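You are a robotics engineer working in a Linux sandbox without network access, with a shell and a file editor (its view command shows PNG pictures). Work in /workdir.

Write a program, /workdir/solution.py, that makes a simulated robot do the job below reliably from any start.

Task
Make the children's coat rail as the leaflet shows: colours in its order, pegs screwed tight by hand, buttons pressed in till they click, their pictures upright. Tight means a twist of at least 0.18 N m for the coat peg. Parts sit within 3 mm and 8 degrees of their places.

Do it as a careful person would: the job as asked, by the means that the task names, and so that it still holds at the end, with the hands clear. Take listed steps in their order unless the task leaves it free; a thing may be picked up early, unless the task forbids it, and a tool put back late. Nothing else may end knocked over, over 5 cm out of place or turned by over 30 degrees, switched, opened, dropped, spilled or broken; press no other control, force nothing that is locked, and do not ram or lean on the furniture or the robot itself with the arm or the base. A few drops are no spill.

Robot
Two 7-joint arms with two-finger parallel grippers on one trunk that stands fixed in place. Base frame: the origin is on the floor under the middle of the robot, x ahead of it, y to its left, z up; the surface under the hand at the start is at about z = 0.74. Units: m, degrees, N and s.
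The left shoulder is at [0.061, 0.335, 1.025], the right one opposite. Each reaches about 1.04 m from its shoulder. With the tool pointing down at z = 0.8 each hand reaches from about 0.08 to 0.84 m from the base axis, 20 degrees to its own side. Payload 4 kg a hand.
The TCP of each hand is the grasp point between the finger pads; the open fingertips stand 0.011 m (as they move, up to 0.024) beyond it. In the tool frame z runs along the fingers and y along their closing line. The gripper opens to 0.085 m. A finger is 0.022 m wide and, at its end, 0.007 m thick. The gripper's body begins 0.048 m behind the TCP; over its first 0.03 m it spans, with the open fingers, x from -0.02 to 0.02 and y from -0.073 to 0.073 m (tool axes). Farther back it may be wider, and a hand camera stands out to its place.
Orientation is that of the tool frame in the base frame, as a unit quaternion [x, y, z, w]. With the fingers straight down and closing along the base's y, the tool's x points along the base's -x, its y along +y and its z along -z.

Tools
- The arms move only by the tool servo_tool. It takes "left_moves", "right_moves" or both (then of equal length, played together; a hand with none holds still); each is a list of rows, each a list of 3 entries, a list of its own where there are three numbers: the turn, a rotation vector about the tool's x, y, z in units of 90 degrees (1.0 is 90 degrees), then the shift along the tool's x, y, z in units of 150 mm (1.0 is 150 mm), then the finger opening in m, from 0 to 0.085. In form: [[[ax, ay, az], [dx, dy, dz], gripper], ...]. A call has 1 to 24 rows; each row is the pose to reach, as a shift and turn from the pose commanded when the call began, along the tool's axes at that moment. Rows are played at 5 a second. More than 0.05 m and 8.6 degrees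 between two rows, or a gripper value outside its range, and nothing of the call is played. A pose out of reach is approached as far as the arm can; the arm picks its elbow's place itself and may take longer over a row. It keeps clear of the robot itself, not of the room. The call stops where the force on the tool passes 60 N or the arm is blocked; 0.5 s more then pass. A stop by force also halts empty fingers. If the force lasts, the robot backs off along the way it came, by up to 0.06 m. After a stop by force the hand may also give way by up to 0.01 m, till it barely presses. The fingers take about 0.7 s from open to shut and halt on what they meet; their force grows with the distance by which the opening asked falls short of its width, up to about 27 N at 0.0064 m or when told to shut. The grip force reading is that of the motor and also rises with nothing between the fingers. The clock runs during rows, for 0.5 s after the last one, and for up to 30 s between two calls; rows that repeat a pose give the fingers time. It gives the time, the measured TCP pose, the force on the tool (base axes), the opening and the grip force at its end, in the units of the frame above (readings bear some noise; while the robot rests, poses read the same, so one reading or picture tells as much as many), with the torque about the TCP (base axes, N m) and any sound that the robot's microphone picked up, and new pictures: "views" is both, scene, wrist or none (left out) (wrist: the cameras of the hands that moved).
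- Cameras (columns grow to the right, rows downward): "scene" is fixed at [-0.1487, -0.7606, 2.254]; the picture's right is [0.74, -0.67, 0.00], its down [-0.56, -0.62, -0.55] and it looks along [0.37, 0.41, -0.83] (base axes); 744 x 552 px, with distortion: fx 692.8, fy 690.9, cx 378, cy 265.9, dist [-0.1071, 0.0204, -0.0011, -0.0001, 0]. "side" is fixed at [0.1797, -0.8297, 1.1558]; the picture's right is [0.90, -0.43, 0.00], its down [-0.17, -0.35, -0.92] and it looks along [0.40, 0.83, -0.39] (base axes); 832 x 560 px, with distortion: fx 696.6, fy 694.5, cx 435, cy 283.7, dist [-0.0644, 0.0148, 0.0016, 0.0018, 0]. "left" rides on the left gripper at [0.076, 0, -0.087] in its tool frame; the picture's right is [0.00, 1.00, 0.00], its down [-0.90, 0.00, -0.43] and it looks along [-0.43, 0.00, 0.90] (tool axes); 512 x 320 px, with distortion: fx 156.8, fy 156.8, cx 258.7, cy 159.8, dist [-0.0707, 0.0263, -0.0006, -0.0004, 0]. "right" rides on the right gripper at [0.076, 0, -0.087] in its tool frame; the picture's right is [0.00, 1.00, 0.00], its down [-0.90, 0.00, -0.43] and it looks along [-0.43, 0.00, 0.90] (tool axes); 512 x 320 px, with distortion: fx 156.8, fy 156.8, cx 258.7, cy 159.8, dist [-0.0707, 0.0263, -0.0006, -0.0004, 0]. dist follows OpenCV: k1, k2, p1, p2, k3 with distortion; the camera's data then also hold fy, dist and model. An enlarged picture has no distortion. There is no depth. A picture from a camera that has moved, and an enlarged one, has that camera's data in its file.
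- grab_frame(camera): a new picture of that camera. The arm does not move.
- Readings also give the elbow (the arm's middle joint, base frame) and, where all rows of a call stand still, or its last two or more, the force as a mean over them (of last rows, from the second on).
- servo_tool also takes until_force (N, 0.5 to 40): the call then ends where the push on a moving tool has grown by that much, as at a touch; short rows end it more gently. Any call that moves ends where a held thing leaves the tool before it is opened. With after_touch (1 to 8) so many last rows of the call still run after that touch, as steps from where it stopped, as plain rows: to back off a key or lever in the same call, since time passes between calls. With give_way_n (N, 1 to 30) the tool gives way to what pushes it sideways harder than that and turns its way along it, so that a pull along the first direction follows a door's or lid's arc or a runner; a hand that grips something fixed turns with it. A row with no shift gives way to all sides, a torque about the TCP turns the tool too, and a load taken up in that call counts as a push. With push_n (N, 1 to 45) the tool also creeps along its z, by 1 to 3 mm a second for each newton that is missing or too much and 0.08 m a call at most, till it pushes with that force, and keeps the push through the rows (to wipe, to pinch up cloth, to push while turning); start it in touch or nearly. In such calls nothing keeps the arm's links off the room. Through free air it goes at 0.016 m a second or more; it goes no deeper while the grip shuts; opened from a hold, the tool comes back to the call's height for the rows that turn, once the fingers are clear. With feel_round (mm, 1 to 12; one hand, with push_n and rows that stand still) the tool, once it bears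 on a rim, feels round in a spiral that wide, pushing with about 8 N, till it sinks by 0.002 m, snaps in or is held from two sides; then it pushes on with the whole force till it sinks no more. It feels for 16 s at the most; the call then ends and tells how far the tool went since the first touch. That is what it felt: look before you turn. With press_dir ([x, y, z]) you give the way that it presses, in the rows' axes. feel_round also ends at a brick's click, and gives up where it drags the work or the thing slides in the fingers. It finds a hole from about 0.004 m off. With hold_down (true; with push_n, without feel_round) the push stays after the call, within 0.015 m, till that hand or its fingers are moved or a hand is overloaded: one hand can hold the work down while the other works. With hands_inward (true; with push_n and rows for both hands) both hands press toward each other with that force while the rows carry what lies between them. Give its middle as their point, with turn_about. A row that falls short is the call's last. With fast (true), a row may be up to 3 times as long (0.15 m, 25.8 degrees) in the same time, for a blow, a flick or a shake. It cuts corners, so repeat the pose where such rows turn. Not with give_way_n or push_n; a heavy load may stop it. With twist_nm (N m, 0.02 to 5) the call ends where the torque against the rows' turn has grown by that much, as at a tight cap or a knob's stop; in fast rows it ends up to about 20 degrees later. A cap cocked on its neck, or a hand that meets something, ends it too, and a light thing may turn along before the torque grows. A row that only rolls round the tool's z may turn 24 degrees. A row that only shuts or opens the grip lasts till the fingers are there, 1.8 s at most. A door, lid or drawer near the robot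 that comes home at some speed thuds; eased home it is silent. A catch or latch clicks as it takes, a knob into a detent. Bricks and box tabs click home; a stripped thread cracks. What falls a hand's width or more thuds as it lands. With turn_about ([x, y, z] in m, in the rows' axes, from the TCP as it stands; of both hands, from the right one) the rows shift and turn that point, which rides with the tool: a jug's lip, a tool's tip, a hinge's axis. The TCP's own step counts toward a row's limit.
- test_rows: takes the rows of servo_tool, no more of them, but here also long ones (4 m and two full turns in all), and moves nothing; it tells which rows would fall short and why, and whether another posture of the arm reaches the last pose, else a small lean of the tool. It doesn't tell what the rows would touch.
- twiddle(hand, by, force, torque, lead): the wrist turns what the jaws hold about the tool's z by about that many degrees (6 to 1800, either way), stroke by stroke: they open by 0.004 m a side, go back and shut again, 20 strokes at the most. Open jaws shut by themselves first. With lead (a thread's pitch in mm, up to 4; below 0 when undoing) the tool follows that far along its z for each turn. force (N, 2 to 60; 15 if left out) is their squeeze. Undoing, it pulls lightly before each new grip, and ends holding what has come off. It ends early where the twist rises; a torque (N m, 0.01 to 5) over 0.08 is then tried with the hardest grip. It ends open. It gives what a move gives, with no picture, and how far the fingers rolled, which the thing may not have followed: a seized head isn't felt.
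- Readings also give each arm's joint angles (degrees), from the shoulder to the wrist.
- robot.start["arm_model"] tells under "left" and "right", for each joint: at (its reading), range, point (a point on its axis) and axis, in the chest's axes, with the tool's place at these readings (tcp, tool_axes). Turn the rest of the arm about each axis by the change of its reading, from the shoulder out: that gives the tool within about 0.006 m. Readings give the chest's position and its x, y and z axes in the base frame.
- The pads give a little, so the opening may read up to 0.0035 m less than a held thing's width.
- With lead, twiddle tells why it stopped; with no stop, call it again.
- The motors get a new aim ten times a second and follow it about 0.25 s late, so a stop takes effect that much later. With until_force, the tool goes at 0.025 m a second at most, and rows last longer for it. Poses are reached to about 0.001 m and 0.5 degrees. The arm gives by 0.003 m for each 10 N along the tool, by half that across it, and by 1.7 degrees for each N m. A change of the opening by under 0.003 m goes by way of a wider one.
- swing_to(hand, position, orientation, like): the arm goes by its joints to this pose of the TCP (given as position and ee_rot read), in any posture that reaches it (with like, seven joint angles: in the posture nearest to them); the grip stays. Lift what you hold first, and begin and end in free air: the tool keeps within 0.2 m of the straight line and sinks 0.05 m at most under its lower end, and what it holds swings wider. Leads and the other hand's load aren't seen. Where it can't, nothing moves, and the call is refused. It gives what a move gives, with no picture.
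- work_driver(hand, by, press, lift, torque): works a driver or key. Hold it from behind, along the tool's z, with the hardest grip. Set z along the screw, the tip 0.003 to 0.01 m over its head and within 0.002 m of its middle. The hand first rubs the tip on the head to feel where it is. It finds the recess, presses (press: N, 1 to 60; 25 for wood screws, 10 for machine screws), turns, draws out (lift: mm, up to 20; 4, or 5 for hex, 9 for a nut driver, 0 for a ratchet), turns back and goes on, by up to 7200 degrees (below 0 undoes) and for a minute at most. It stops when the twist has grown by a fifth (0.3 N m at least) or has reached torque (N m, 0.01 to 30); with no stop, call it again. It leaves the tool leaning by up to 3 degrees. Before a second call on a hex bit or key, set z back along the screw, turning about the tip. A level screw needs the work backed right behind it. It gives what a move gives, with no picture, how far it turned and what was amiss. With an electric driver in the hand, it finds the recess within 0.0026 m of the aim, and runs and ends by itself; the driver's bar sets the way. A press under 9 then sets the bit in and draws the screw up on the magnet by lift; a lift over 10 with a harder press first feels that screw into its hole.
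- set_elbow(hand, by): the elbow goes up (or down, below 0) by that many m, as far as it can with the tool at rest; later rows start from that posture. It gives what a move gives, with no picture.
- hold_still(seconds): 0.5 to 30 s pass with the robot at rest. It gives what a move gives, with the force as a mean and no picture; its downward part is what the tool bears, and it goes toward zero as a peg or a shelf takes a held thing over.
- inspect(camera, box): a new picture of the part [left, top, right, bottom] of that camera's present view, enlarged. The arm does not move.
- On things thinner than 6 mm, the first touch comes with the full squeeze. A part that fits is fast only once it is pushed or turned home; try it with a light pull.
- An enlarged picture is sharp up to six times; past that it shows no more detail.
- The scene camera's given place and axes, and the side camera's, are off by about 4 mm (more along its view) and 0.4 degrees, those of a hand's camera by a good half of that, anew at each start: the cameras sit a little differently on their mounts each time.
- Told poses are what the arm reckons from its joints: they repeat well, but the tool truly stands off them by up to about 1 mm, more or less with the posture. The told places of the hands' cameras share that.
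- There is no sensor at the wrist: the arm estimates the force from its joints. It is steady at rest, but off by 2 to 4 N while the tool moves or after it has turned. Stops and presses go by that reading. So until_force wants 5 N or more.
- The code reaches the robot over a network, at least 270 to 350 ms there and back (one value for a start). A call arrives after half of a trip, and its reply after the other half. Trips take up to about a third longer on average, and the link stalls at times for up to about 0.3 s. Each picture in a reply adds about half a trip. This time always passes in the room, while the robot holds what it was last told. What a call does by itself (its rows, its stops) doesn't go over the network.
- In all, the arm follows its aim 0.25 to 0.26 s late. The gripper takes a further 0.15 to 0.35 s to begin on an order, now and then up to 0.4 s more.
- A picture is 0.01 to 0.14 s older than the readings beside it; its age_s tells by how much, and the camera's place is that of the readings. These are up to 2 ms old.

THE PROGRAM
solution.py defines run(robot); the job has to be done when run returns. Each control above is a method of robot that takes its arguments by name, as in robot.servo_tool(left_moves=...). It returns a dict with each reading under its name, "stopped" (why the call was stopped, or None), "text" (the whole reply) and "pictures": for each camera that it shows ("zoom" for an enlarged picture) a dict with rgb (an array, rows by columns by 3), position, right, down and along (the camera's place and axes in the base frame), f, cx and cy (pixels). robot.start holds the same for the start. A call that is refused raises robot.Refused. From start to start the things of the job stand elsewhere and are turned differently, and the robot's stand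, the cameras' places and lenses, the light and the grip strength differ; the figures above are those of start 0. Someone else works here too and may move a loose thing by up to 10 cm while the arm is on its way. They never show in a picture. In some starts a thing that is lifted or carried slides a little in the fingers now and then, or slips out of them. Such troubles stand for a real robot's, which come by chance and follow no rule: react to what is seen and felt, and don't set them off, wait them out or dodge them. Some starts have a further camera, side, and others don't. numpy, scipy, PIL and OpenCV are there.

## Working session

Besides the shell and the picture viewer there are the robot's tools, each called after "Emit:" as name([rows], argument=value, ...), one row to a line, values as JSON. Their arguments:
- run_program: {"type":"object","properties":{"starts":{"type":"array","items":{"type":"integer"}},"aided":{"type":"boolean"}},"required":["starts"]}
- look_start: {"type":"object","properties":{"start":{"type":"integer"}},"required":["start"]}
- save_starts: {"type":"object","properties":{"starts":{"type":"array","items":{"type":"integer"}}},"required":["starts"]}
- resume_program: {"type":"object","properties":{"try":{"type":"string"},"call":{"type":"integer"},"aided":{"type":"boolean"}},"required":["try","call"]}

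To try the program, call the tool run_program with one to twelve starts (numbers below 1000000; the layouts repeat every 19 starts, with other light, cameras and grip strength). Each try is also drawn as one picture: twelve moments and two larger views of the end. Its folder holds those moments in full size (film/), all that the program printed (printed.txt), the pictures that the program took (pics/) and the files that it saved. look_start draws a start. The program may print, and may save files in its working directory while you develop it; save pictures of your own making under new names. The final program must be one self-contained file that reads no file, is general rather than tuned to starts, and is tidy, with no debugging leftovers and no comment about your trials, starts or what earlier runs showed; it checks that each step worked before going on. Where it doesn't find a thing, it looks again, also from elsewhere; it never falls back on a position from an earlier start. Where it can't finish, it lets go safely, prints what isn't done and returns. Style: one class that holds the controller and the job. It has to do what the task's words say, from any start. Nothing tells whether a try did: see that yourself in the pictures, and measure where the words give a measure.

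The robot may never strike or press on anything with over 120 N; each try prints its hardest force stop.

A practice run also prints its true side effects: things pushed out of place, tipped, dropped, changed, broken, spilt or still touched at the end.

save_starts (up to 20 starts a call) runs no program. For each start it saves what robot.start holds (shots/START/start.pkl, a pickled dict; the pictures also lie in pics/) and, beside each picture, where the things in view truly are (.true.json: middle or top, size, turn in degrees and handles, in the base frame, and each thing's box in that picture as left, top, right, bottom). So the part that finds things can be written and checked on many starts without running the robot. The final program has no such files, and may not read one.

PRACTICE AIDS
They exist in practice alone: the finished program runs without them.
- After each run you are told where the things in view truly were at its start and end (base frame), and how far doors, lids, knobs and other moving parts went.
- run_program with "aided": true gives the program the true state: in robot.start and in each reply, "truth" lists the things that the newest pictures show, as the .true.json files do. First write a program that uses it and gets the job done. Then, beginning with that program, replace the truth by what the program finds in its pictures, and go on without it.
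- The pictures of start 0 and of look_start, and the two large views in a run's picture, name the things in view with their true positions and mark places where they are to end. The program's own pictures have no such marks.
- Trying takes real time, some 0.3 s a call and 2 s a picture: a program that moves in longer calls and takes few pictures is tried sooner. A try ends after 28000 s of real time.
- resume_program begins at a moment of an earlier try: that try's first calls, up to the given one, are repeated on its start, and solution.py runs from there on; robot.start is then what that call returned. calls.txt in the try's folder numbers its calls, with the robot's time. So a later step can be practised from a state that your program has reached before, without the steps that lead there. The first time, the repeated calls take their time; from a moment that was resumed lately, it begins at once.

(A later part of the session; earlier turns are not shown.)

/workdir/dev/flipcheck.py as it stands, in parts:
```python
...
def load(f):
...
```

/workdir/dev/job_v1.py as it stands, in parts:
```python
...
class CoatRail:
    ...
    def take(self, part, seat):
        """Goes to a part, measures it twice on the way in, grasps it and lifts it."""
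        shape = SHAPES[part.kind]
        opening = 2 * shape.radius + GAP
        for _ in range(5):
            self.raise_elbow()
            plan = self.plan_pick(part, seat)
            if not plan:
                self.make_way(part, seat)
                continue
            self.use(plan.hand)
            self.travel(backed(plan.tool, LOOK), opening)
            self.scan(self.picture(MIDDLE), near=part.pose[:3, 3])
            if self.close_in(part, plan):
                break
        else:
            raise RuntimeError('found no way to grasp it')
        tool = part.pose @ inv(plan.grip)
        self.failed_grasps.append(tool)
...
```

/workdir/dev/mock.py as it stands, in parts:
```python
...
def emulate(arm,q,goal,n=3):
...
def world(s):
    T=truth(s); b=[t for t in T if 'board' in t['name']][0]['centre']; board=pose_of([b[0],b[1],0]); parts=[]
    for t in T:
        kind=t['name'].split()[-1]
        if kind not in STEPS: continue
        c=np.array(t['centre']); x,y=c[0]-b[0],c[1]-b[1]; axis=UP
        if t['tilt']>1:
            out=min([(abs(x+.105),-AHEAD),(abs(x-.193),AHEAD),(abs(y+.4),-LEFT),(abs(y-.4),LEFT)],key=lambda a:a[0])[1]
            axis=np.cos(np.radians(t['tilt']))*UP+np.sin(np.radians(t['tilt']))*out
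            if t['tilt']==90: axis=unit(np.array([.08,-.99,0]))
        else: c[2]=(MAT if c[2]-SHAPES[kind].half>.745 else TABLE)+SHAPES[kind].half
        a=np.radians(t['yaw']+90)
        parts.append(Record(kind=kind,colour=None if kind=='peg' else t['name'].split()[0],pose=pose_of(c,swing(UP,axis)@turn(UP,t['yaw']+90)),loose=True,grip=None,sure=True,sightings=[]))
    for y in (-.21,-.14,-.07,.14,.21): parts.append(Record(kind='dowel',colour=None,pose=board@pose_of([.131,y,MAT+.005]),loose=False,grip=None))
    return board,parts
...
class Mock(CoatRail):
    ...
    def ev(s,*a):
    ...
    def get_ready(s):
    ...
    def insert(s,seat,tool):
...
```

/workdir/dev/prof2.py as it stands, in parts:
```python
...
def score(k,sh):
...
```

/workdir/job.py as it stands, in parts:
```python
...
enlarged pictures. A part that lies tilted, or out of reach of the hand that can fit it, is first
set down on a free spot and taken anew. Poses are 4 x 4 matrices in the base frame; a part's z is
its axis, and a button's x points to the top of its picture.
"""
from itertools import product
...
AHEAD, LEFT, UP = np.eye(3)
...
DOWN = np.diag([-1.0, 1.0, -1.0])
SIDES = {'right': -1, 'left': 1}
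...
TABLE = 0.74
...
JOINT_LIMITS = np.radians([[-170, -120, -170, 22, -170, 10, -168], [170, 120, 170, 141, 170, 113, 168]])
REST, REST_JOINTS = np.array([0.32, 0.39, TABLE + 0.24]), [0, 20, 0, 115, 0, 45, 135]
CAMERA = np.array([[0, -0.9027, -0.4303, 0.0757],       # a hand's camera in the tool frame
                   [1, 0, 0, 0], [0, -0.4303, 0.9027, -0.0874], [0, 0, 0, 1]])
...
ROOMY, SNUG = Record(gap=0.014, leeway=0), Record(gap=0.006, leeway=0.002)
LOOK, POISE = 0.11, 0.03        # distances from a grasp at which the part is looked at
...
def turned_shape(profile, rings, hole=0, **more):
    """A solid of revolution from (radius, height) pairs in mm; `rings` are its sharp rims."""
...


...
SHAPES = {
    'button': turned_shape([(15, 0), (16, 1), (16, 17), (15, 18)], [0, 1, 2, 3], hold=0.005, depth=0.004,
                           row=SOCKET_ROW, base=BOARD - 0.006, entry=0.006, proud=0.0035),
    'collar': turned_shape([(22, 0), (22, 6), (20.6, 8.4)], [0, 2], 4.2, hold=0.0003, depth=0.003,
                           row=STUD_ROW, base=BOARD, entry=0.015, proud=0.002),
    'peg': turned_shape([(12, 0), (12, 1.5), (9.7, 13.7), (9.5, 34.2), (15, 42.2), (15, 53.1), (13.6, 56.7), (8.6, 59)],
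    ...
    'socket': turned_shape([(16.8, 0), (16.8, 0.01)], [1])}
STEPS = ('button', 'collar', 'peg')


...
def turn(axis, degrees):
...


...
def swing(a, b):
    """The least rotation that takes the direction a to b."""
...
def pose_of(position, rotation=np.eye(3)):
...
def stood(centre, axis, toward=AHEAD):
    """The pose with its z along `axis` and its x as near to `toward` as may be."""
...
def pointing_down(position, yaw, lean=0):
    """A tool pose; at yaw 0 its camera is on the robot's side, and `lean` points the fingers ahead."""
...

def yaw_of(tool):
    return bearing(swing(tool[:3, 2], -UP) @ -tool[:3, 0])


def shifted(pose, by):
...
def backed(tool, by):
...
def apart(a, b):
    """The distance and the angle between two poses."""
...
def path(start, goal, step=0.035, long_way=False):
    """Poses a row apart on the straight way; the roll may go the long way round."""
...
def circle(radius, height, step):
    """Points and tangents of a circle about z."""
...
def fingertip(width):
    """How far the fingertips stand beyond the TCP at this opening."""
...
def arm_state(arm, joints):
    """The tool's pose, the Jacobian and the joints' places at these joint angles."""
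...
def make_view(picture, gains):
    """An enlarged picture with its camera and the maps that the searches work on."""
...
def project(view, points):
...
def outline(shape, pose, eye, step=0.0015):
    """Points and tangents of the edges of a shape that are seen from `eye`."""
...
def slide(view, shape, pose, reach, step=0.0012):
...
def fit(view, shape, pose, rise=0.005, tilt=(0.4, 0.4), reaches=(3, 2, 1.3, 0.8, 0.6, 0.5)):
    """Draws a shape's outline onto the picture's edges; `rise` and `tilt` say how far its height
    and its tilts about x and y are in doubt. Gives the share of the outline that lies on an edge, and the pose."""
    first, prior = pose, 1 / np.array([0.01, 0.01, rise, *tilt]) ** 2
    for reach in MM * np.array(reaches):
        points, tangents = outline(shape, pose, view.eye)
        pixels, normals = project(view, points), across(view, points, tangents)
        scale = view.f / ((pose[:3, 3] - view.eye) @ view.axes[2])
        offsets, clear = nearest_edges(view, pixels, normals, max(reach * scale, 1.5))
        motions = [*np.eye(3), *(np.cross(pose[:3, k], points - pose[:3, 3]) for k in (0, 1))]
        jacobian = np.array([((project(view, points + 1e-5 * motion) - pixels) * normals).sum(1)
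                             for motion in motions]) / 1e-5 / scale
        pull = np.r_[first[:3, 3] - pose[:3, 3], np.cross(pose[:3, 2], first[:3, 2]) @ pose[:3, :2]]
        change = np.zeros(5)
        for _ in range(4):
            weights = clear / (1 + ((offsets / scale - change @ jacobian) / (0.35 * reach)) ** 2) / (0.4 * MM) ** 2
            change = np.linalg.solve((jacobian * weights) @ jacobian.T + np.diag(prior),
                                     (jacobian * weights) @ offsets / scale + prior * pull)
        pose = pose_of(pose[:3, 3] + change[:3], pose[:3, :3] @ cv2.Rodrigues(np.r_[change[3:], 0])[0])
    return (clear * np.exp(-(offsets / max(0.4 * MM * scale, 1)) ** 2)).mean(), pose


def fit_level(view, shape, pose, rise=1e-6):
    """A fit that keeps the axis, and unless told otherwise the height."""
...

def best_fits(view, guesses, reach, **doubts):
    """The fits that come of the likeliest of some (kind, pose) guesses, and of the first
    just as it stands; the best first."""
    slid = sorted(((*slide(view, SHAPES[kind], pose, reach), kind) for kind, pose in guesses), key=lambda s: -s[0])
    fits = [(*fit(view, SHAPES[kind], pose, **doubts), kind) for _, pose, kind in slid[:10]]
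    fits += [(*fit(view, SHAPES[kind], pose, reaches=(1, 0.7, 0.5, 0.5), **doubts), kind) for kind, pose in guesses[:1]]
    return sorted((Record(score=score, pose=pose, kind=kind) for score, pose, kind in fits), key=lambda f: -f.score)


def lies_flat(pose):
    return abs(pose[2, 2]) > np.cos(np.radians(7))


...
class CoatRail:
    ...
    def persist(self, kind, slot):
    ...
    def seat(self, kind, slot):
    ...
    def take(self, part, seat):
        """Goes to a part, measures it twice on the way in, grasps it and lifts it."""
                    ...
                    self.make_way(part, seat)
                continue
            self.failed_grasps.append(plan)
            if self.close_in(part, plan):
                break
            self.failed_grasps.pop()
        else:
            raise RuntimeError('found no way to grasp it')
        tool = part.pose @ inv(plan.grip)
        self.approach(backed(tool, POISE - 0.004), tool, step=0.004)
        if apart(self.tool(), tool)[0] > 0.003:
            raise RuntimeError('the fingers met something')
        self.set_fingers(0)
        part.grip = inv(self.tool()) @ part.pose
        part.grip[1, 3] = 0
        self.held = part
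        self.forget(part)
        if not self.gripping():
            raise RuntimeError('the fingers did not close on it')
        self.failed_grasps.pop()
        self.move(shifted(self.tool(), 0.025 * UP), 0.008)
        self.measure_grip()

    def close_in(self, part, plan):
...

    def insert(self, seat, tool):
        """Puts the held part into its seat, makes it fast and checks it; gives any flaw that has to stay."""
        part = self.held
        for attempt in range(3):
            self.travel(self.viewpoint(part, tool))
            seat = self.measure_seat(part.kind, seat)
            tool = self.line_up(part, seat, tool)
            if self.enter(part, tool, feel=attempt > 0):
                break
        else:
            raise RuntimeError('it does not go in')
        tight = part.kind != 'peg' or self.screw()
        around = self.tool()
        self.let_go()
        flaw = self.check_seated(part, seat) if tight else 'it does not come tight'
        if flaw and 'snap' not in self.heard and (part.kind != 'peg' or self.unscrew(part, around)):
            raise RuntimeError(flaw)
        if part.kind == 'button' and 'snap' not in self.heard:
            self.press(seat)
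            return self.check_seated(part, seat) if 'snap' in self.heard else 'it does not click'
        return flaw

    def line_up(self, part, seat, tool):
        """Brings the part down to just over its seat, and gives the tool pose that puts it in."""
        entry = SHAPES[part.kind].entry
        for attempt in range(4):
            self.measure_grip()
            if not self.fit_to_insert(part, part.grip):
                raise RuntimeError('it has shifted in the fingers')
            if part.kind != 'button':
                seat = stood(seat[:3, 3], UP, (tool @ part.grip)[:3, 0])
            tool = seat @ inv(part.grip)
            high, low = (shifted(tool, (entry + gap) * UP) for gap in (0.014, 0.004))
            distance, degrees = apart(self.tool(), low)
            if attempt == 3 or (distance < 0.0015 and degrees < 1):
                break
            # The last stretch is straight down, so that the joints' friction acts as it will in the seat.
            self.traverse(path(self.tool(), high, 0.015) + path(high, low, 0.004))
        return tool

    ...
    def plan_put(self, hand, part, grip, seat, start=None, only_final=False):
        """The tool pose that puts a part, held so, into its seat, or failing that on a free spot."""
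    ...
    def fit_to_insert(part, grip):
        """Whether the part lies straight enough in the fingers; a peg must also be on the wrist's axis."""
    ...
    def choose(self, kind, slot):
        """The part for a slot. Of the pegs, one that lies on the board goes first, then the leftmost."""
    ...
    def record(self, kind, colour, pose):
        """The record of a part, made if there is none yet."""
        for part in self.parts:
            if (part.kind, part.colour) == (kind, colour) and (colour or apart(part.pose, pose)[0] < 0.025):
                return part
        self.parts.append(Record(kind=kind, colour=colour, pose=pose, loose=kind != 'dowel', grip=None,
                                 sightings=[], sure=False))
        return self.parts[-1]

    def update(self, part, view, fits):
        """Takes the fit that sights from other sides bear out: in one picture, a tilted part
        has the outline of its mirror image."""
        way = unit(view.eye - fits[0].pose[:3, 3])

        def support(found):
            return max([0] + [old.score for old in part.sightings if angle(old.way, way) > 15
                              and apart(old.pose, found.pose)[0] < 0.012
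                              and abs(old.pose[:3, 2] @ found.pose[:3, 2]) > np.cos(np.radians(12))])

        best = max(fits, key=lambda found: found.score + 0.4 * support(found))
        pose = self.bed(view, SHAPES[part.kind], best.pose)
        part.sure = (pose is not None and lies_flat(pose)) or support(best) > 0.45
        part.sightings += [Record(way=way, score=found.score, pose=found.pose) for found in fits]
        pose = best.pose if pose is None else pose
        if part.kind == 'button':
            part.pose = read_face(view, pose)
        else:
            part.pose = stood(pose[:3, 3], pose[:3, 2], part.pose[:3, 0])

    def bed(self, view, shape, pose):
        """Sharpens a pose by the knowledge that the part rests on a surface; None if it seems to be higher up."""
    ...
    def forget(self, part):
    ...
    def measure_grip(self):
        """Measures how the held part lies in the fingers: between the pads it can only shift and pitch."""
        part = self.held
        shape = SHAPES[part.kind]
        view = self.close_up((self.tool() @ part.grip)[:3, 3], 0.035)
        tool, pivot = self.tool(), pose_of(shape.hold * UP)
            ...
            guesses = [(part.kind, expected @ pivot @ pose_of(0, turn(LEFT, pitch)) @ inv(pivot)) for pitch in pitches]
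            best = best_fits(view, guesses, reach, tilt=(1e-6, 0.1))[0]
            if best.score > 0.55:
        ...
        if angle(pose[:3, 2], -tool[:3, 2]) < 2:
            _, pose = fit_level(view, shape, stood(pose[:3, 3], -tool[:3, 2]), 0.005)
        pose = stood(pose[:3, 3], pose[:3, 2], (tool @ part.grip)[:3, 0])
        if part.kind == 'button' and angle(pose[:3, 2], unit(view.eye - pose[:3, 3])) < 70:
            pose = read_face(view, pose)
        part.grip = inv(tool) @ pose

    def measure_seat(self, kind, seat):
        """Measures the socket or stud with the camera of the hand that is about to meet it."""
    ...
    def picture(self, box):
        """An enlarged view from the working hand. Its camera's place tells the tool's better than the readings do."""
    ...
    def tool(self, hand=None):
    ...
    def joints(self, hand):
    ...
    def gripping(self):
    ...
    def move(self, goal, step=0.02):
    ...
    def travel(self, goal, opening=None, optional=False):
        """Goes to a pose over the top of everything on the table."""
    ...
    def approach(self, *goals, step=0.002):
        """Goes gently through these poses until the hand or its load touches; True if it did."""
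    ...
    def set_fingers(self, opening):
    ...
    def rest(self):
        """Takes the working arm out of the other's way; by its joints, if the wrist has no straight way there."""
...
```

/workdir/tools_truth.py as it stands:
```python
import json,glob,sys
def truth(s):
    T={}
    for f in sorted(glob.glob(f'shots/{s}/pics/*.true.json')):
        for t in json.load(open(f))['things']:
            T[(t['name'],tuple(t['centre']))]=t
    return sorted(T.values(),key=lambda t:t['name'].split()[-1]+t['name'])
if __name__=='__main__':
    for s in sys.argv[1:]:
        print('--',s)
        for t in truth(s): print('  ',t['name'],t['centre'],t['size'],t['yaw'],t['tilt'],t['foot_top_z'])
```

```bash
cd /workdir && cat > dev/meet.py <<'E'
import sys; sys.path.insert(0,'/workdir/dev')
from mock import *
m=Mock(10); m.get_ready()
for hand in SIDES:
    s=SIDES[hand]; print(hand,np.degrees(m.joints(hand)).round())
    for x,z in ((.38,.16),(.44,.16),(.50,.16),(.44,.22),(.5,.22)):
        for yaw in (-45,0,45,90,135):
            goal=pose_of([x,0.02*s,TABLE+z],turn(AHEAD,-90*s)@turn(UP,yaw*s)@DOWN)
            q=m.joints(hand); worst=1e9
            for p in path(m.tool(hand),backed(goal,.08))+path(backed(goal,.08),goal):
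                q=emulate(m.arms[hand],q,p); worst=min(worst,np.degrees(np.minimum(q-JOINT_LIMITS[0],JOINT_LIMITS[1]-q)).min())
            pts=arm_state(m.arms[hand],q)[2]
            print(' ',x,z,'yaw',yaw,'toolz',goal[:3,2].round(1),'cam',goal[:3,0].round(1),np.degrees(q).round(),'margin %.0f'%worst,'elbow',pts[3],'wrist',pts[5])
E
python3 dev/meet.py | awk 'NR<=26 || NR==27 || (NR>32 && NR<=37)'
```

```text
right [-20.  -1.  -6. 120.  -0.  60. 148.]
  0.38 0.16 yaw -45 toolz [ 0.  1. -0.] cam [-0.7 -0.  -0.7] [-30.  75. -39. 126. -81.  50. 323.] margin -155 elbow [ 0.41  -0.536  1.135] wrist [ 0.38 -0.33  0.9 ]
  0.38 0.16 yaw 0 toolz [ 0.  1. -0.] cam [-1.  0.  0.] [-26.  72. -33. 126. -82.  56. 279.] margin -111 elbow [ 0.418 -0.509  1.155] wrist [ 0.38 -0.33  0.9 ]
  0.38 0.16 yaw 45 toolz [ 0.  1. -0.] cam [-0.7  0.   0.7] [-22.  70. -28. 126. -84.  62. 234.] margin -66 elbow [ 0.424 -0.483  1.171] wrist [ 0.38 -0.33  0.9 ]
  0.38 0.16 yaw 90 toolz [ 0.  1. -0.] cam [-0.  0.  1.] [-19.  69. -24. 126. -85.  66. 190.] margin -22 elbow [ 0.428 -0.462  1.181] wrist [ 0.38 -0.33  0.9 ]
  0.38 0.16 yaw 135 toolz [ 0.  1. -0.] cam [0.7 0.  0.7] [-16.  67. -20. 126. -86.  71. 145.] margin 13 elbow [ 0.431 -0.44   1.19 ] wrist [ 0.38 -0.33  0.9 ]
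  0.44 0.16 yaw -45 toolz [ 0.  1. -0.] cam [-0.7 -0.  -0.7] [-29.  75. -41. 115. -73.  50. 308.] margin -140 elbow [ 0.41  -0.535  1.136] wrist [ 0.44 -0.33  0.9 ]
  0.44 0.16 yaw 0 toolz [ 0.  1. -0.] cam [-1.  0.  0.] [-25.  72. -35. 115. -77.  57. 265.] margin -97 elbow [ 0.418 -0.507  1.159] wrist [ 0.44 -0.33  0.9 ]
  0.44 0.16 yaw 45 toolz [ 0.  1. -0.] cam [-0.7  0.   0.7] [-22.  70. -30. 115. -79.  62. 222.] margin -54 elbow [ 0.423 -0.481  1.175] wrist [ 0.44 -0.33  0.9 ]
  0.44 0.16 yaw 90 toolz [ 0.  1. -0.] cam [-0.  0.  1.] [-18.  68. -25. 115. -81.  67. 178.] margin -10 elbow [ 0.427 -0.458  1.187] wrist [ 0.44 -0.33  0.9 ]
  0.44 0.16 yaw 135 toolz [ 0.  1. -0.] cam [0.7 0.  0.7] [-15.  66. -21. 115. -83.  71. 133.] margin 19 elbow [ 0.43  -0.437  1.195] wrist [ 0.44 -0.33  0.9 ]
  0.5 0.16 yaw -45 toolz [ 0.  1. -0.] cam [-0.7 -0.  -0.7] [-28.  76. -44. 104. -66.  52. 296.] margin -128 elbow [ 0.416 -0.53   1.128] wrist [ 0.5  -0.33  0.9 ]
  0.5 0.16 yaw 0 toolz [ 0.  1. -0.] cam [-1.  0.  0.] [-24.  73. -37. 104. -71.  58. 253.] margin -85 elbow [ 0.423 -0.502  1.151] wrist [ 0.5  -0.33  0.9 ]
  0.5 0.16 yaw 45 toolz [ 0.  1. -0.] cam [-0.7  0.   0.7] [-21.  70. -31. 104. -75.  63. 210.] margin -42 elbow [ 0.428 -0.476  1.169] wrist [ 0.5  -0.33  0.9 ]
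  0.5 0.16 yaw 90 toolz [ 0.  1. -0.] cam [-0.  0.  1.] [-18.  69. -26. 104. -78.  68. 167.] margin 1 elbow [ 0.431 -0.453  1.181] wrist [ 0.5  -0.33  0.9 ]
  0.5 0.16 yaw 135 toolz [ 0.  1. -0.] cam [0.7 0.  0.7] [-14.  67. -21. 104. -80.  72. 122.] margin 21 elbow [ 0.434 -0.432  1.19 ] wrist [ 0.5  -0.33  0.9 ]
  0.44 0.22 yaw -45 toolz [ 0.  1. -0.] cam [-0.7 -0.  -0.7] [-26.  63. -37. 118. -79.  59. 305.] margin -137 elbow [ 0.392 -0.498  1.221] wrist [ 0.44 -0.33  0.96]
  0.44 0.22 yaw 0 toolz [ 0.  1. -0.] cam [-1.  0.  0.] [-22.  61. -32. 118. -81.  64. 261.] margin -93 elbow [ 0.395 -0.475  1.235] wrist [ 0.44 -0.33  0.96]
  0.44 0.22 yaw 45 toolz [ 0.  1. -0.] cam [-0.7  0.   0.7] [-19.  59. -27. 118. -83.  68. 217.] margin -49 elbow [ 0.396 -0.454  1.246] wrist [ 0.44 -0.33  0.96]
  0.44 0.22 yaw 90 toolz [ 0.  1. -0.] cam [-0.  0.  1.] [-16.  57. -23. 118. -84.  72. 172.] margin -4 elbow [ 0.398 -0.435  1.253] wrist [ 0.44 -0.33  0.96]
  0.44 0.22 yaw 135 toolz [ 0.  1. -0.] cam [0.7 0.  0.7] [-14.  56. -19. 118. -85.  75. 127.] margin 21 elbow [ 0.399 -0.417  1.259] wrist [ 0.44 -0.33  0.96]
  0.5 0.22 yaw -45 toolz [ 0.  1. -0.] cam [-0.7 -0.  -0.7] [-26.  66. -40. 106. -72.  58. 293.] margin -125 elbow [ 0.4   -0.502  1.203] wrist [ 0.5  -0.33  0.96]
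  0.5 0.22 yaw 0 toolz [ 0.  1. -0.] cam [-1.  0.  0.] [-22.  63. -34. 106. -76.  63. 250.] margin -82 elbow [ 0.403 -0.478  1.22 ] wrist [ 0.5  -0.33  0.96]
  0.5 0.22 yaw 45 toolz [ 0.  1. -0.] cam [-0.7  0.   0.7] [-19.  61. -28. 106. -79.  68. 206.] margin -38 elbow [ 0.404 -0.455  1.232] wrist [ 0.5  -0.33  0.96]
  0.5 0.22 yaw 90 toolz [ 0.  1. -0.] cam [-0.  0.  1.] [-16.  60. -24. 107. -81.  71. 162.] margin 6 elbow [ 0.406 -0.435  1.241] wrist [ 0.5  -0.33  0.96]
  0.5 0.22 yaw 135 toolz [ 0.  1. -0.] cam [0.7 0.  0.7] [-13.  58. -19. 107. -83.  75. 117.] margin 21 elbow [ 0.407 -0.417  1.247] wrist [ 0.5  -0.33  0.96]
left [-20.  -1.  -7. 120.  -0.  60. 148.]
  0.44 0.16 yaw -45 toolz [ 0. -1. -0.] cam [-0.7  0.  -0.7] [-29.  75. -42. 115. -73.  50. 308.] margin -140 elbow [0.41  0.535 1.136] wrist [0.44 0.33 0.9 ]
  0.44 0.16 yaw 0 toolz [ 0. -1. -0.] cam [-1.  0.  0.] [-25.  72. -35. 115. -77.  57. 265.] margin -97 elbow [0.417 0.507 1.158] wrist [0.44 0.33 0.9 ]
  0.44 0.16 yaw 45 toolz [ 0. -1. -0.] cam [-0.7 -0.   0.7] [-22.  70. -30. 115. -79.  62. 222.] margin -54 elbow [0.423 0.481 1.175] wrist [0.44 0.33 0.9 ]
  0.44 0.16 yaw 90 toolz [ 0. -1. -0.] cam [-0. -0.  1.] [-18.  68. -25. 115. -81.  67. 178.] margin -10 elbow [0.427 0.458 1.187] wrist [0.44 0.33 0.9 ]
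  0.44 0.16 yaw 135 toolz [ 0. -1. -0.] cam [ 0.7 -0.   0.7] [-15.  66. -21. 115. -83.  71. 133.] margin 20 elbow [0.429 0.437 1.195] wrist [0.44 0.33 0.9 ]
```

```bash
cd /workdir && cat > dev/flipmodel.py <<'E'
import sys,pickle; sys.path.insert(0,'/workdir/dev')
from flipcheck import *
import job
D=pickle.load(open('dev/fd_a.pkl','rb'))+pickle.load(open('dev/fd_b.pkl','rb'))
def truth(d):
    run=d['f'].split('/')[1]; n=int(os.path.basename(d['f'])[:3])
    return (run=='017_start41' and d['colour']=='purple' and n>=415) or (run=='018_start48' and d['colour']=='red' and n>=313)
D=[d for d in D if (truth(d) or d['scores'][0]>0.66) and not (not d['held'] and int(os.path.basename(d['f'])[:3])>545)]
OVER=pose_of(0,turn(AHEAD,180))
V={'h4.2':turned_shape([(20.6,0),(22,2.4),(22,8.4)],[0,2],4.2),'h4.8':turned_shape([(20.6,0),(22,2.4),(22,8.4)],[0,2],4.8),'h5.2':turned_shape([(20.6,0),(22,2.4),(22,8.4)],[0,2],5.2),'h5.6':turned_shape([(20.6,0),(22,2.4),(22,8.4)],[0,2],5.6)}
res={k:[] for k in V}; tiles=[]
for i,d in enumerate(D):
    if not truth(d) and i%2: continue
    j=load(d['f']); v=make_view(j,d['gains'])
    for k,sh in V.items():
        s,p=max((fit(v,sh,q) for q in (d['poses'][1]@OVER,d['poses'][0])),key=lambda a:a[0])
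        res[k].append((truth(d),d['held'],s-d['scores'][0],s))
        if k=='h5.2' and truth(d) and os.path.basename(d['f'])[:3] in('383','400','424','447','379','443'):
            im=cv2.resize(j['rgb'][...,::-1],None,fx=2,fy=2,interpolation=cv2.INTER_CUBIC)
            for q in project(v,outline(sh,p,v.eye)[0]): cv2.circle(im,(int(round(2*q[0]+.5)),int(round(2*q[1]+.5))),1,(0,255,0),-1)
            h,w=im.shape[:2]; tiles.append(im[h//2-220:h//2+220,w//2-240:w//2+240])
for k,r in res.items():
    r=np.array(r)
    for t in (0,1):
        for h in (0,1):
            x=r[(r[:,0]==t)&(r[:,1]==h)]; print(k,'upturned' if t else 'upright ','held ' if h else 'lying',len(x),'diff',np.percentile(x[:,2],[0,5,50,95,100]).round(2),'score',np.percentile(x[:,3],[0,50,100]).round(2))
cv2.imwrite('dev/under.png',np.vstack([np.hstack(tiles[:3]),np.hstack(tiles[3:6])]))
E
timeout 570 python3 dev/flipmodel.py
```

```text
h4.2 upright  lying 134 diff [-0.33 -0.24 -0.13  0.    0.06] score [0.51 0.7  0.87]
h4.2 upright  held  75 diff [-0.23 -0.22 -0.15 -0.09 -0.05] score [0.58 0.67 0.84]
h4.2 upturned lying 22 diff [0.14 0.15 0.22 0.34 0.52] score [0.74 0.79 0.86]
h4.2 upturned held  15 diff [0.11 0.12 0.18 0.28 0.32] score [0.75 0.82 0.88]
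h4.8 upright  lying 134 diff [-0.39 -0.25 -0.14 -0.02  0.05] score [0.5  0.68 0.85]
h4.8 upright  held  75 diff [-0.24 -0.23 -0.15 -0.1  -0.07] score [0.58 0.67 0.81]
h4.8 upturned lying 22 diff [0.09 0.09 0.18 0.27 0.46] score [0.68 0.74 0.88]
h4.8 upturned held  15 diff [0.05 0.05 0.12 0.21 0.26] score [0.66 0.76 0.83]
h5.2 upright  lying 134 diff [-0.36 -0.28 -0.15 -0.03  0.04] score [0.49 0.68 0.84]
h5.2 upright  held  75 diff [-0.25 -0.22 -0.14 -0.07 -0.05] score [0.58 0.67 0.83]
h5.2 upturned lying 22 diff [0.11 0.11 0.19 0.3  0.48] score [0.68 0.75 0.87]
h5.2 upturned held  15 diff [0.05 0.07 0.13 0.24 0.3 ] score [0.71 0.76 0.87]
h5.6 upright  lying 134 diff [-0.39 -0.29 -0.17 -0.04  0.03] score [0.46 0.66 0.83]
h5.6 upright  held  75 diff [-0.26 -0.24 -0.17 -0.1  -0.06] score [0.57 0.66 0.82]
h5.6 upturned lying 22 diff [0.09 0.11 0.19 0.29 0.47] score [0.67 0.74 0.84]
h5.6 upturned held  15 diff [0.06 0.07 0.14 0.23 0.3 ] score [0.72 0.77 0.84]
```

View /workdir/dev/under.png

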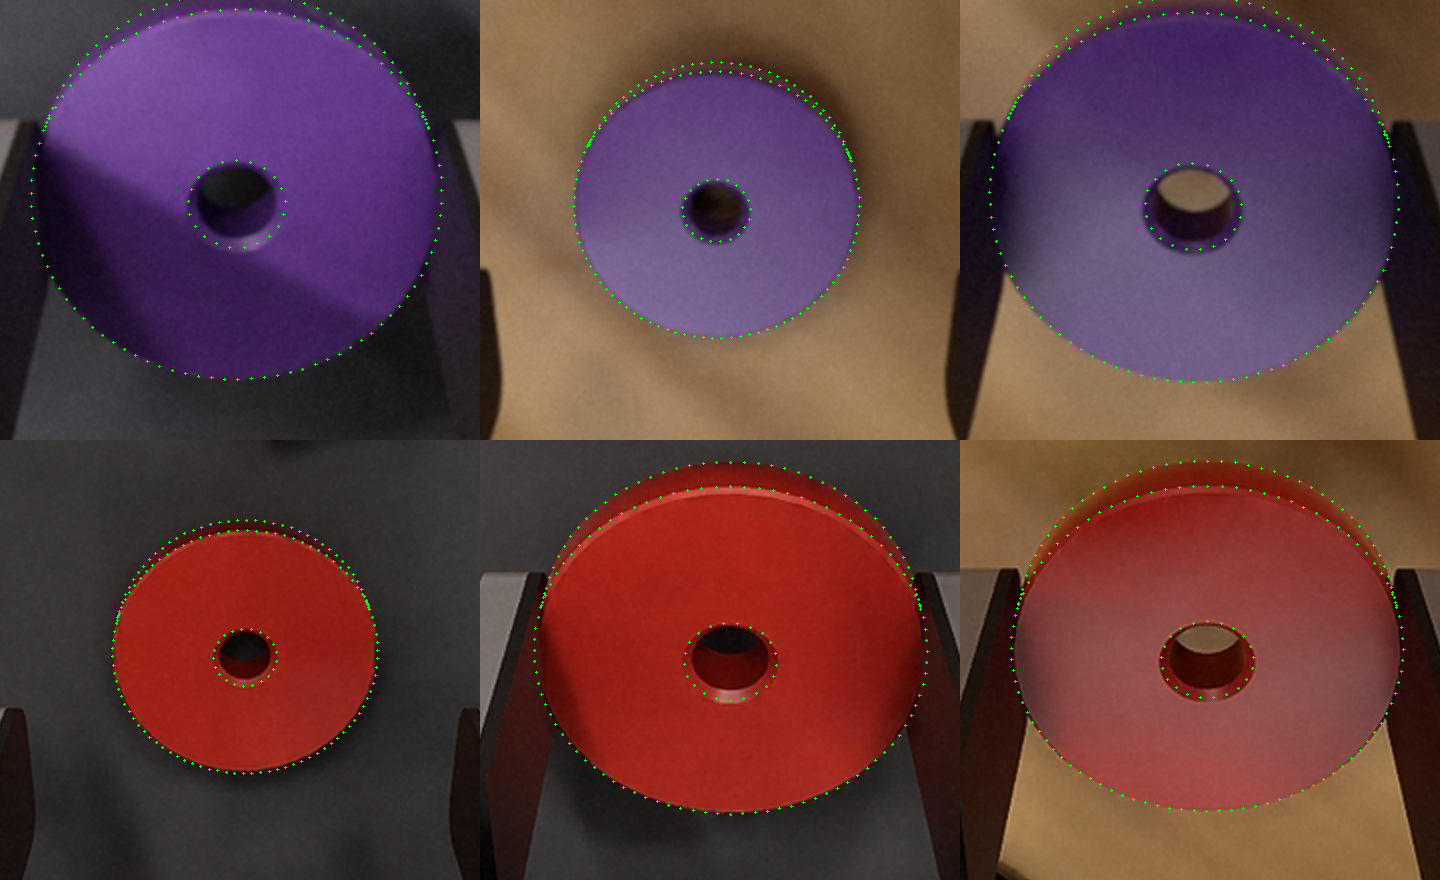

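```bash
cd /workdir && python3 - <<'E'
s=open('job.py').read()
def rep(old,new):
    global s
    assert s.count(old)==1,(s.count(old),old); s=s.replace(old,new)

rep('''set down on a free spot and taken anew. Poses are 4 x 4 matrices in the base frame; a part's z is
its axis, and a button's x points to the top of its picture.
''','''set down on a free spot and taken anew; a collar that lies upside down is turned over from hand to
hand. Poses are 4 x 4 matrices in the base frame; a part's z is its axis, and a button's x points
to the top of its picture.
''')
rep('''CAMERA = np.array(''','''MEETING = np.array([0.46, 0.02, TABLE + 0.18])          # where the hands face each other
CAMERA = np.array(''')
rep('''STEPS = ('button', 'collar', 'peg')
''','''UPTURNED = turned_shape([(20.6, 0), (22, 2.4), (22, 8.4)], [0, 2], 4.2)        # a collar, its underside up
STEPS = ('button', 'collar', 'peg')
''')
rep('''def yaw_of(tool):''','''def pointing_across(side, yaw):
    """The pose in which the hand of this side faces the other one."""
    return pose_of(MEETING * [1, side, 1], turn(AHEAD, -90 * side) @ turn(UP, yaw * side) @ DOWN)


def yaw_of(tool):''')
a=s.index('def best_fits('); b=s.index('def lies_flat(')
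s=s[:a]+'''def best_fits(view, guesses, reach, handicap=0.1, **doubts):
    """The fits that come of the likeliest of some (kind, pose) guesses, and of the first just as it
    stands; the best first. A collar is also tried upturned, with a handicap on its score."""
    fits = []
    for shapes, penalty in ((SHAPES, 0), ({'collar': UPTURNED}, handicap)):
        own = [(kind, pose) for kind, pose in guesses if kind in shapes]
        slid = sorted(((*slide(view, shapes[kind], pose, reach), kind) for kind, pose in own), key=lambda s: -s[0])
        found = [(*fit(view, shapes[kind], pose, **doubts), kind) for _, pose, kind in slid[:10]]
        found += [(*fit(view, shapes[kind], pose, reaches=(1, 0.7, 0.5, 0.5), **doubts), kind) for kind, pose in own[:1]]
        fits += [Record(score=score - penalty, pose=pose, kind=kind, shape=shapes[kind]) for score, pose, kind in found]
    return sorted(fits, key=lambda one: -one.score)


'''+s[b:]
rep('''        for _ in range(4):
            self.take(part, seat)
            plan = self.plan_put(self.hand, part, part.grip, seat)
            if plan and plan.final:
''','''        for _ in range(5):
            self.take(part, seat)
            if part.upturned and self.lies_straight(part, part.grip):
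                self.turn_over()
            plan = self.plan_put(self.hand, part, part.grip, seat)
            if plan and plan.final and not part.upturned:
''')
rep('''            if not self.fit_to_insert(part, part.grip):
                raise RuntimeError('it has shifted in the fingers')
''','''            if part.upturned or not self.lies_straight(part, part.grip):
                raise RuntimeError('it does not lie right in the fingers')
''')
s=s.replace('fit_to_insert','lies_straight')
rep('''    def insert(self, seat, tool):''','''    def turn_over(self):
        """Passes the held collar to the other hand, which takes it from its other side."""
        part, giver = self.held, self.hand
        taker, = set(SIDES) - {giver}
        shape = SHAPES[part.kind]
        self.travel(pointing_across(SIDES[giver], 125))
        self.measure_grip()
        if not self.lies_straight(part, part.grip):
            raise RuntimeError('it does not lie right in the fingers')
        pose = self.tool() @ part.grip @ pose_of(0, turn(AHEAD, 180))
        facing = pointing_across(SIDES[taker], 215)
        tool = pose_of(pose[:3, 3], swing(facing[:3, 2], -pose[:3, 2]) @ facing[:3, :3])
        tool = backed(tool, shape.hold + fingertip(2 * shape.radius) - shape.depth)
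        keeper, leaver = giver, taker
        self.hand, self.held = taker, None
        try:
            self.travel(backed(tool, LOOK), 2 * shape.radius + ROOMY.gap)
            self.move(backed(tool, POISE))
            self.close_on(part, pose, tool)
            keeper, leaver = taker, giver
        finally:
            self.hand, self.held = leaver, None
            self.set_fingers(2 * shape.radius + ROOMY.gap)
            self.move(backed(self.tool(), LOOK))
            self.rest()
            self.hand, self.held = keeper, part
        self.travel(pointing_down(MEETING, 45 * SIDES[taker]))
        self.measure_grip()

    def insert(self, seat, tool):''')
rep('''        tool = part.pose @ inv(plan.grip)
        self.approach(backed(tool, POISE - 0.004), tool, step=0.004)
        if apart(self.tool(), tool)[0] > 0.003:
            raise RuntimeError('the fingers met something')
        self.set_fingers(0)
        part.grip = inv(self.tool()) @ part.pose
        part.grip[1, 3] = 0
        self.held = part
        self.forget(part)
        if not self.gripping():
            raise RuntimeError('the fingers did not close on it')
        self.failed_grasps.pop()
        self.move(shifted(self.tool(), 0.025 * UP), 0.008)
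        self.measure_grip()
''','''        self.close_on(part, part.pose, part.pose @ inv(plan.grip))
        self.failed_grasps.pop()
        self.move(shifted(self.tool(), 0.025 * UP), 0.008)
        self.measure_grip()

    def close_on(self, part, pose, tool):
        """Goes the last stretch to this tool pose, and shuts the fingers on the part at `pose`."""
        self.approach(backed(tool, POISE - 0.004), tool, step=0.004)
        if apart(self.tool(), tool)[0] > 0.003:
            raise RuntimeError('the fingers met something')
        self.set_fingers(0)
        self.held = part
        self.forget(part)
        if not self.gripping():
            raise RuntimeError('the fingers did not close on it')
        part.grip = inv(self.tool()) @ pose
        part.grip[1, 3] = 0
''')
rep('''                                 sightings=[], sure=False))''','''                                 upturned=False, sightings=[], sure=False))''')
rep('''self.bed(view, SHAPES[part.kind], best.pose)''','''self.bed(view, best.shape, best.pose)''')
rep('''best = best_fits(view, guesses, reach, tilt=(1e-6, 0.1))[0]''','''best = best_fits(view, guesses, reach, handicap=0.03, tilt=(1e-6, 0.1))[0]''')
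rep('''            _, pose = fit_level(view, shape, stood(pose[:3, 3], -tool[:3, 2]), 0.005)
''','''            _, pose = fit_level(view, best.shape, stood(pose[:3, 3], -tool[:3, 2]), 0.005)
''')
rep('''        part.grip = inv(tool) @ pose

''','''        part.grip, part.upturned = inv(tool) @ pose, best.shape is UPTURNED

''')
open('job.py','w').write(s)
E
python3 -m py_compile job.py; awk 'length>120{print FILENAME": "FNR": "length}' job.py; grep -n "part.grip\b" job.py | head -40; sed -i 's/loose=True,grip=None,sure=True/loose=True,grip=None,upturned=False,sure=True/' dev/mock.py
```

```text
job.py: 428: 121
534:            if part.upturned and self.lies_straight(part, part.grip):
536:            plan = self.plan_put(self.hand, part, part.grip, seat)
617:        part.grip = inv(self.tool()) @ pose
618:        part.grip[1, 3] = 0
652:        if not self.lies_straight(part, part.grip):
654:        pose = self.tool() @ part.grip @ pose_of(0, turn(AHEAD, 180))
701:            if part.upturned or not self.lies_straight(part, part.grip):
704:                seat = stood(seat[:3, 3], UP, (tool @ part.grip)[:3, 0])
705:            tool = seat @ inv(part.grip)
772:        plan = self.plan_put(self.hand, part, part.grip, None)
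777:        now = self.tool() @ part.grip
787:                part.pose = self.tool() @ part.grip
1290:        view = self.close_up((self.tool() @ part.grip)[:3, 3], 0.035)
1292:        axis = unit(part.grip[:3, 2] * [1, 0, 1])
1293:        expected = tool @ pose_of(part.grip[:3, 3], np.column_stack([np.cross(LEFT, axis), LEFT, axis]))
1304:        pose = stood(pose[:3, 3], pose[:3, 2], (tool @ part.grip)[:3, 0])
1307:        part.grip, part.upturned = inv(tool) @ pose, best.shape is UPTURNED
```

```bash
cd /workdir && python3 - <<'E'
s=open('job.py').read()
def rep(old,new):
    global s
    assert s.count(old)==1,(s.count(old),old); s=s.replace(old,new)
rep('''        self.held = part
        self.forget(part)
        if not self.gripping():
            raise RuntimeError('the fingers did not close on it')
        part.grip = inv(self.tool()) @ pose
        part.grip[1, 3] = 0
''','''        part.grip = inv(self.tool()) @ pose
        part.grip[1, 3] = 0
        self.held = part
        self.forget(part)
        if not self.gripping():
            raise RuntimeError('the fingers did not close on it')
''')
rep("keeper, leaver = giver, taker","keeper, leaver, grip = giver, taker, part.grip")
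rep("keeper, leaver = taker, giver","keeper, leaver, grip = taker, giver, part.grip")
rep("self.hand, self.held = keeper, part","self.hand, self.held, part.grip = keeper, part, grip")
rep('''        found += [(*fit(view, shapes[kind], pose, reaches=(1, 0.7, 0.5, 0.5), **doubts), kind) for kind, pose in own[:1]]
''','''        found += [(*fit(view, shapes[kind], pose, reaches=(1, 0.7, 0.5, 0.5), **doubts), kind)
                  for kind, pose in own[:1]]
''')
open('job.py','w').write(s)
E
cat > dev/flipmock.py <<'E'
import sys,io,contextlib; sys.path.insert(0,'/workdir/dev')
from mock import *
class M(Mock):
    def turn_over(s):
        giver=s.hand; super().turn_over(); s.held.upturned=False; s.ev('flip',giver,np.degrees(s.joints(s.hand)).round(),s.held.grip[:3,3])
for n in map(int,sys.argv[1:]):
    m=M(n); m.get_ready()
    for i in range(5):
        p=m.choose('button',i); p.pose=m.seat('button',i); p.loose=False; m.fitted.add(('button',i))
    for p in m.parts: p.upturned=p.kind=='collar'
    for i in range(5): m.persist('collar',i)
    print(n,len(m.fitted),[e[1][0] for e in m.events if e[0]=='flip'],'picks',sum(e[0]=='pick' for e in m.events),[e for e in m.events if e[0] in('HIT','LIMIT')],[e for e in m.events if e[0]=='flip'][0][2:],flush=True)
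E
(timeout 550 python3 dev/flipmock.py 0 1 2 3 4 5 6 7 8 9 > dev/fm_a.log 2>&1 & timeout 550 python3 dev/flipmock.py 10 11 12 13 14 15 16 17 18 > dev/fm_b.log 2>&1; wait); cat dev/fm_?.log | cut -c1-260
```

```text
red place, collar: found no way there
red place, collar: found no way there
red place, collar: found no way there
red place, collar: found no way there
red place, collar: found no way there
red place, collar: found no way there
blue place, collar: found no way there
purple place, collar: found no way there
purple place, collar: found no way there
purple place, collar: found no way there
purple place, collar: found no way there
purple place, collar: found no way there
purple place, collar: found no way there
0 8 ['l', 'l', 'r'] picks 18 [] (array([41., 36., -1., 79.,  0., 65., 94.]), array([0.   , 0.   , 0.019]))
red place, collar: found no way there
red place, collar: found no way there
red place, collar: found no way there
red place, collar: found no way there
red place, collar: found no way there
red place, collar: found no way there
yellow place, collar: found no way there
yellow place, collar: found no way there
yellow place, collar: found no way there
yellow place, collar: found no way there
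yellow place, collar: found no way there
yellow place, collar: found no way there
1 8 ['l', 'l', 'l'] picks 15 [] (array([41., 36., -1., 79.,  1., 64., 94.]), array([0.   , 0.   , 0.019]))
red place, collar: found no way there
red place, collar: found no way there
red place, collar: found no way there
red place, collar: found no way there
red place, collar: found no way there
red place, collar: found no way there
yellow place, collar: found no way there
yellow place, collar: found no way there
yellow place, collar: found no way there
yellow place, collar: found no way there
yellow place, collar: found no way there
green place, collar: found no way there
green place, collar: found no way there
green place, collar: found no way there
green place, collar: found no way there
green place, collar: found no way there
green place, collar: found no way there
blue place, collar: found no way there
blue place, collar: found no way there
blue place, collar: found no way there
blue place, collar: found no way there
blue place, collar: found no way there
blue place, collar: found no way there
purple place, collar: found no way there
purple place, collar: found no way there
purple place, collar: found no way there
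purple place, collar: found no way there
purple place, collar: found no way there
purple place, collar: found no way there
2 6 ['r'] picks 30 [] (array([ 56.,  35.,  31.,  86., -19.,  64., 113.]), array([0.   , 0.   , 0.019]))
red place, collar: found no way there
red place, collar: found no way there
red place, collar: found no way there
red place, collar: found no way there
red place, collar: found no way there
red place, collar: found no way there
yellow place, collar: found no way there
yellow place, collar: found no way there
yellow place, collar: found no way there
yellow place, collar: found no way there
yellow place, collar: found no way there
yellow place, collar: found no way there
green place, collar: found no way there
green place, collar: found no way there
green place, collar: found no way there
green place, collar: found no way there
green place, collar: found no way there
green place, collar: found no way there
blue place, collar: found no way there
blue place, collar: found no way there
blue place, collar: found no way there
blue place, collar: found no way there
blue place, collar: found no way there
blue place, collar: found no way there
purple place, collar: found no way there
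purple place, collar: found no way there
purple place, collar: found no way there
purple place, collar: found no way there
purple place, collar: found no way there
purple place, collar: found no way there
Traceback (most recent call last):
  File "/workdir/dev/flipmock.py", line 12, in <module>
    print(n,len(m.fitted),[e[1][0] for e in m.events if e[0]=='flip'],'picks',sum(e[0]=='pick' for e in m.events),[e for e in m.events if e[0] in('HIT','LIMIT')],[e for e in m.events if e[0]=='flip'][0][2:],flush=True)
                                                                                                                                                                  ~~~~~~~~~~~~~~~~~~~~~~~~~~~~~~~~~~~~~^^^
IndexError: list index out of range
green place, collar: found no way there
green place, collar: found no way there
green place, collar: found no way there
green place, collar: found no way there
green place, collar: found no way there
green place, collar: found no way there
blue place, collar: found no way there
purple place, collar: found no way there
10 9 ['l', 'l', 'r', 'r'] picks 14 [] (array([44., 36.,  4., 80., -3., 65., 96.]), array([0.   , 0.   , 0.019]))
green place, collar: found no way there
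green place, collar: found no way there
green place, collar: found no way there
green place, collar: found no way there
green place, collar: found no way there
green place, collar: found no way there
11 9 ['l', 'r', 'l', 'l'] picks 12 [] (array([44., 36.,  4., 80., -3., 65., 96.]), array([0.   , 0.   , 0.019]))
red place, collar: found no way there
red place, collar: found no way there
red place, collar: found no way there
red place, collar: found no way there
red place, collar: found no way there
red place, collar: found no way there
yellow place, collar: found no way there
yellow place, collar: found no way there
yellow place, collar: found no way there
yellow place, collar: found no way there
yellow place, collar: found no way there
yellow place, collar: found no way there
green place, collar: found no way there
green place, collar: found no way there
green place, collar: found no way there
green place, collar: found no way there
green place, collar: found no way there
green place, collar: found no way there
blue place, collar: found no way there
purple place, collar: found no way there
purple place, collar: found no way there
purple place, collar: found no way there
purple place, collar: found no way there
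purple place, collar: found no way there
purple place, collar: found no way there
12 6 ['r'] picks 26 [] (array([ 64.,  38.,  44.,  86., -27.,  67., 120.]), array([0.   , 0.   , 0.019]))
red place, collar: found no way there
red place, collar: found no way there
red place, collar: found no way there
red place, collar: found no way there
red place, collar: found no way there
red place, collar: found no way there
yellow place, collar: found no way there
yellow place, collar: found no way there
yellow place, collar: found no way there
yellow place, collar: found no way there
yellow place, collar: found no way there
yellow place, collar: found no way there
green place, collar: found no way there
green place, collar: found no way there
green place, collar: found no way there
green place, collar: found no way there
green place, collar: found no way there
green place, collar: found no way there
blue place, collar: found no way there
blue place, collar: found no way there
blue place, collar: found no way there
blue place, collar: found no way there
blue place, collar: found no way there
blue place, collar: found no way there
purple place, collar: found no way there
purple place, collar: found no way there
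purple place, collar: found no way there
purple place, collar: found no way there
13 6 ['r'] picks 30 [] (array([ 51.,  34.,  22.,  86., -13.,  63., 109.]), array([0.   , 0.   , 0.019]))
red place, collar: found no way there
red place, collar: found no way there
red place, collar: found no way there
red place, collar: found no way there
red place, collar: found no way there
red place, collar: found no way there
green place, collar: found no way there
blue place, collar: found no way there
blue place, collar: found no way there
blue place, collar: found no way there
blue place, collar: found no way there
blue place, collar: found no way there
blue place, collar: found no way there
14 8 ['l', 'r', 'l'] picks 16 [] (array([41., 36.,  0., 79., -0., 64., 94.]), array([0.   , 0.   , 0.019]))
red place, collar: found no way there
red place, collar: found no way there
red place, collar: found no way there
red place, collar: found no way there
red place, collar: found no way there
red place, collar: found no way there
green place, collar: found no way there
green place, collar: found no way there
green place, collar: found no way there
green place, collar: found no way there
green place, collar: found no way there
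green place, collar: found no way there
blue place, collar: found no way there
blue place, collar: found no way there
blue place, collar: found no way there
blue place, collar: found no way there
blue place, collar: found no way there
blue place, collar: found no way there
purple place, collar: found no way there
purple place, collar: found no way there
purple place, collar: found no way there
purple place, collar: found no way there
purple place, collar: found no way there
purple place, collar: found no way there
15 6 ['l'] picks 27 [] (array([41., 36.,  0., 79., -0., 65., 94.]), array([0.   , 0.   , 0.019]))
red place, collar: found no way there
red place, collar: found no way there
red place, collar: found no way there
red place, collar: found no way there
red place, collar: found no way there
red place, collar: found no way there
yellow place, collar: found no way there
yellow place, collar: found no way there
yellow place, collar: found no way there
yellow place, collar: found no way there
yellow place, collar: found no way there
yellow place, collar: found no way there
green place, collar: found no way there
green place, collar: found no way there
green place, collar: found no way there
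green place, collar: found no way there
green place, collar: found no way there
green place, collar: found no way there
blue place, collar: found no way there
blue place, collar: found no way there
blue place, collar: found no way there
blue place, collar: found no way there
blue place, collar: found no way there
blue place, collar: found no way there
purple place, collar: found no way there
purple place, collar: found no way there
purple place, collar: found no way there
purple place, collar: found no way there
purple place, collar: found no way there
purple place, collar: found no way there
Traceback (most recent call last):
  File "/workdir/dev/flipmock.py", line 12, in <module>
    print(n,len(m.fitted),[e[1][0] for e in m.events if e[0]=='flip'],'picks',sum(e[0]=='pick' for e in m.events),[e for e in m.events if e[0] in('HIT','LIMIT')],[e for e in m.events if e[0]=='flip'][0][2:],flush=True)
                                                                                                                                                                  ~~~~~~~~~~~~~~~~~~~~~~~~~~~~~~~~~~~~~^^^
IndexError: list index out of range
```

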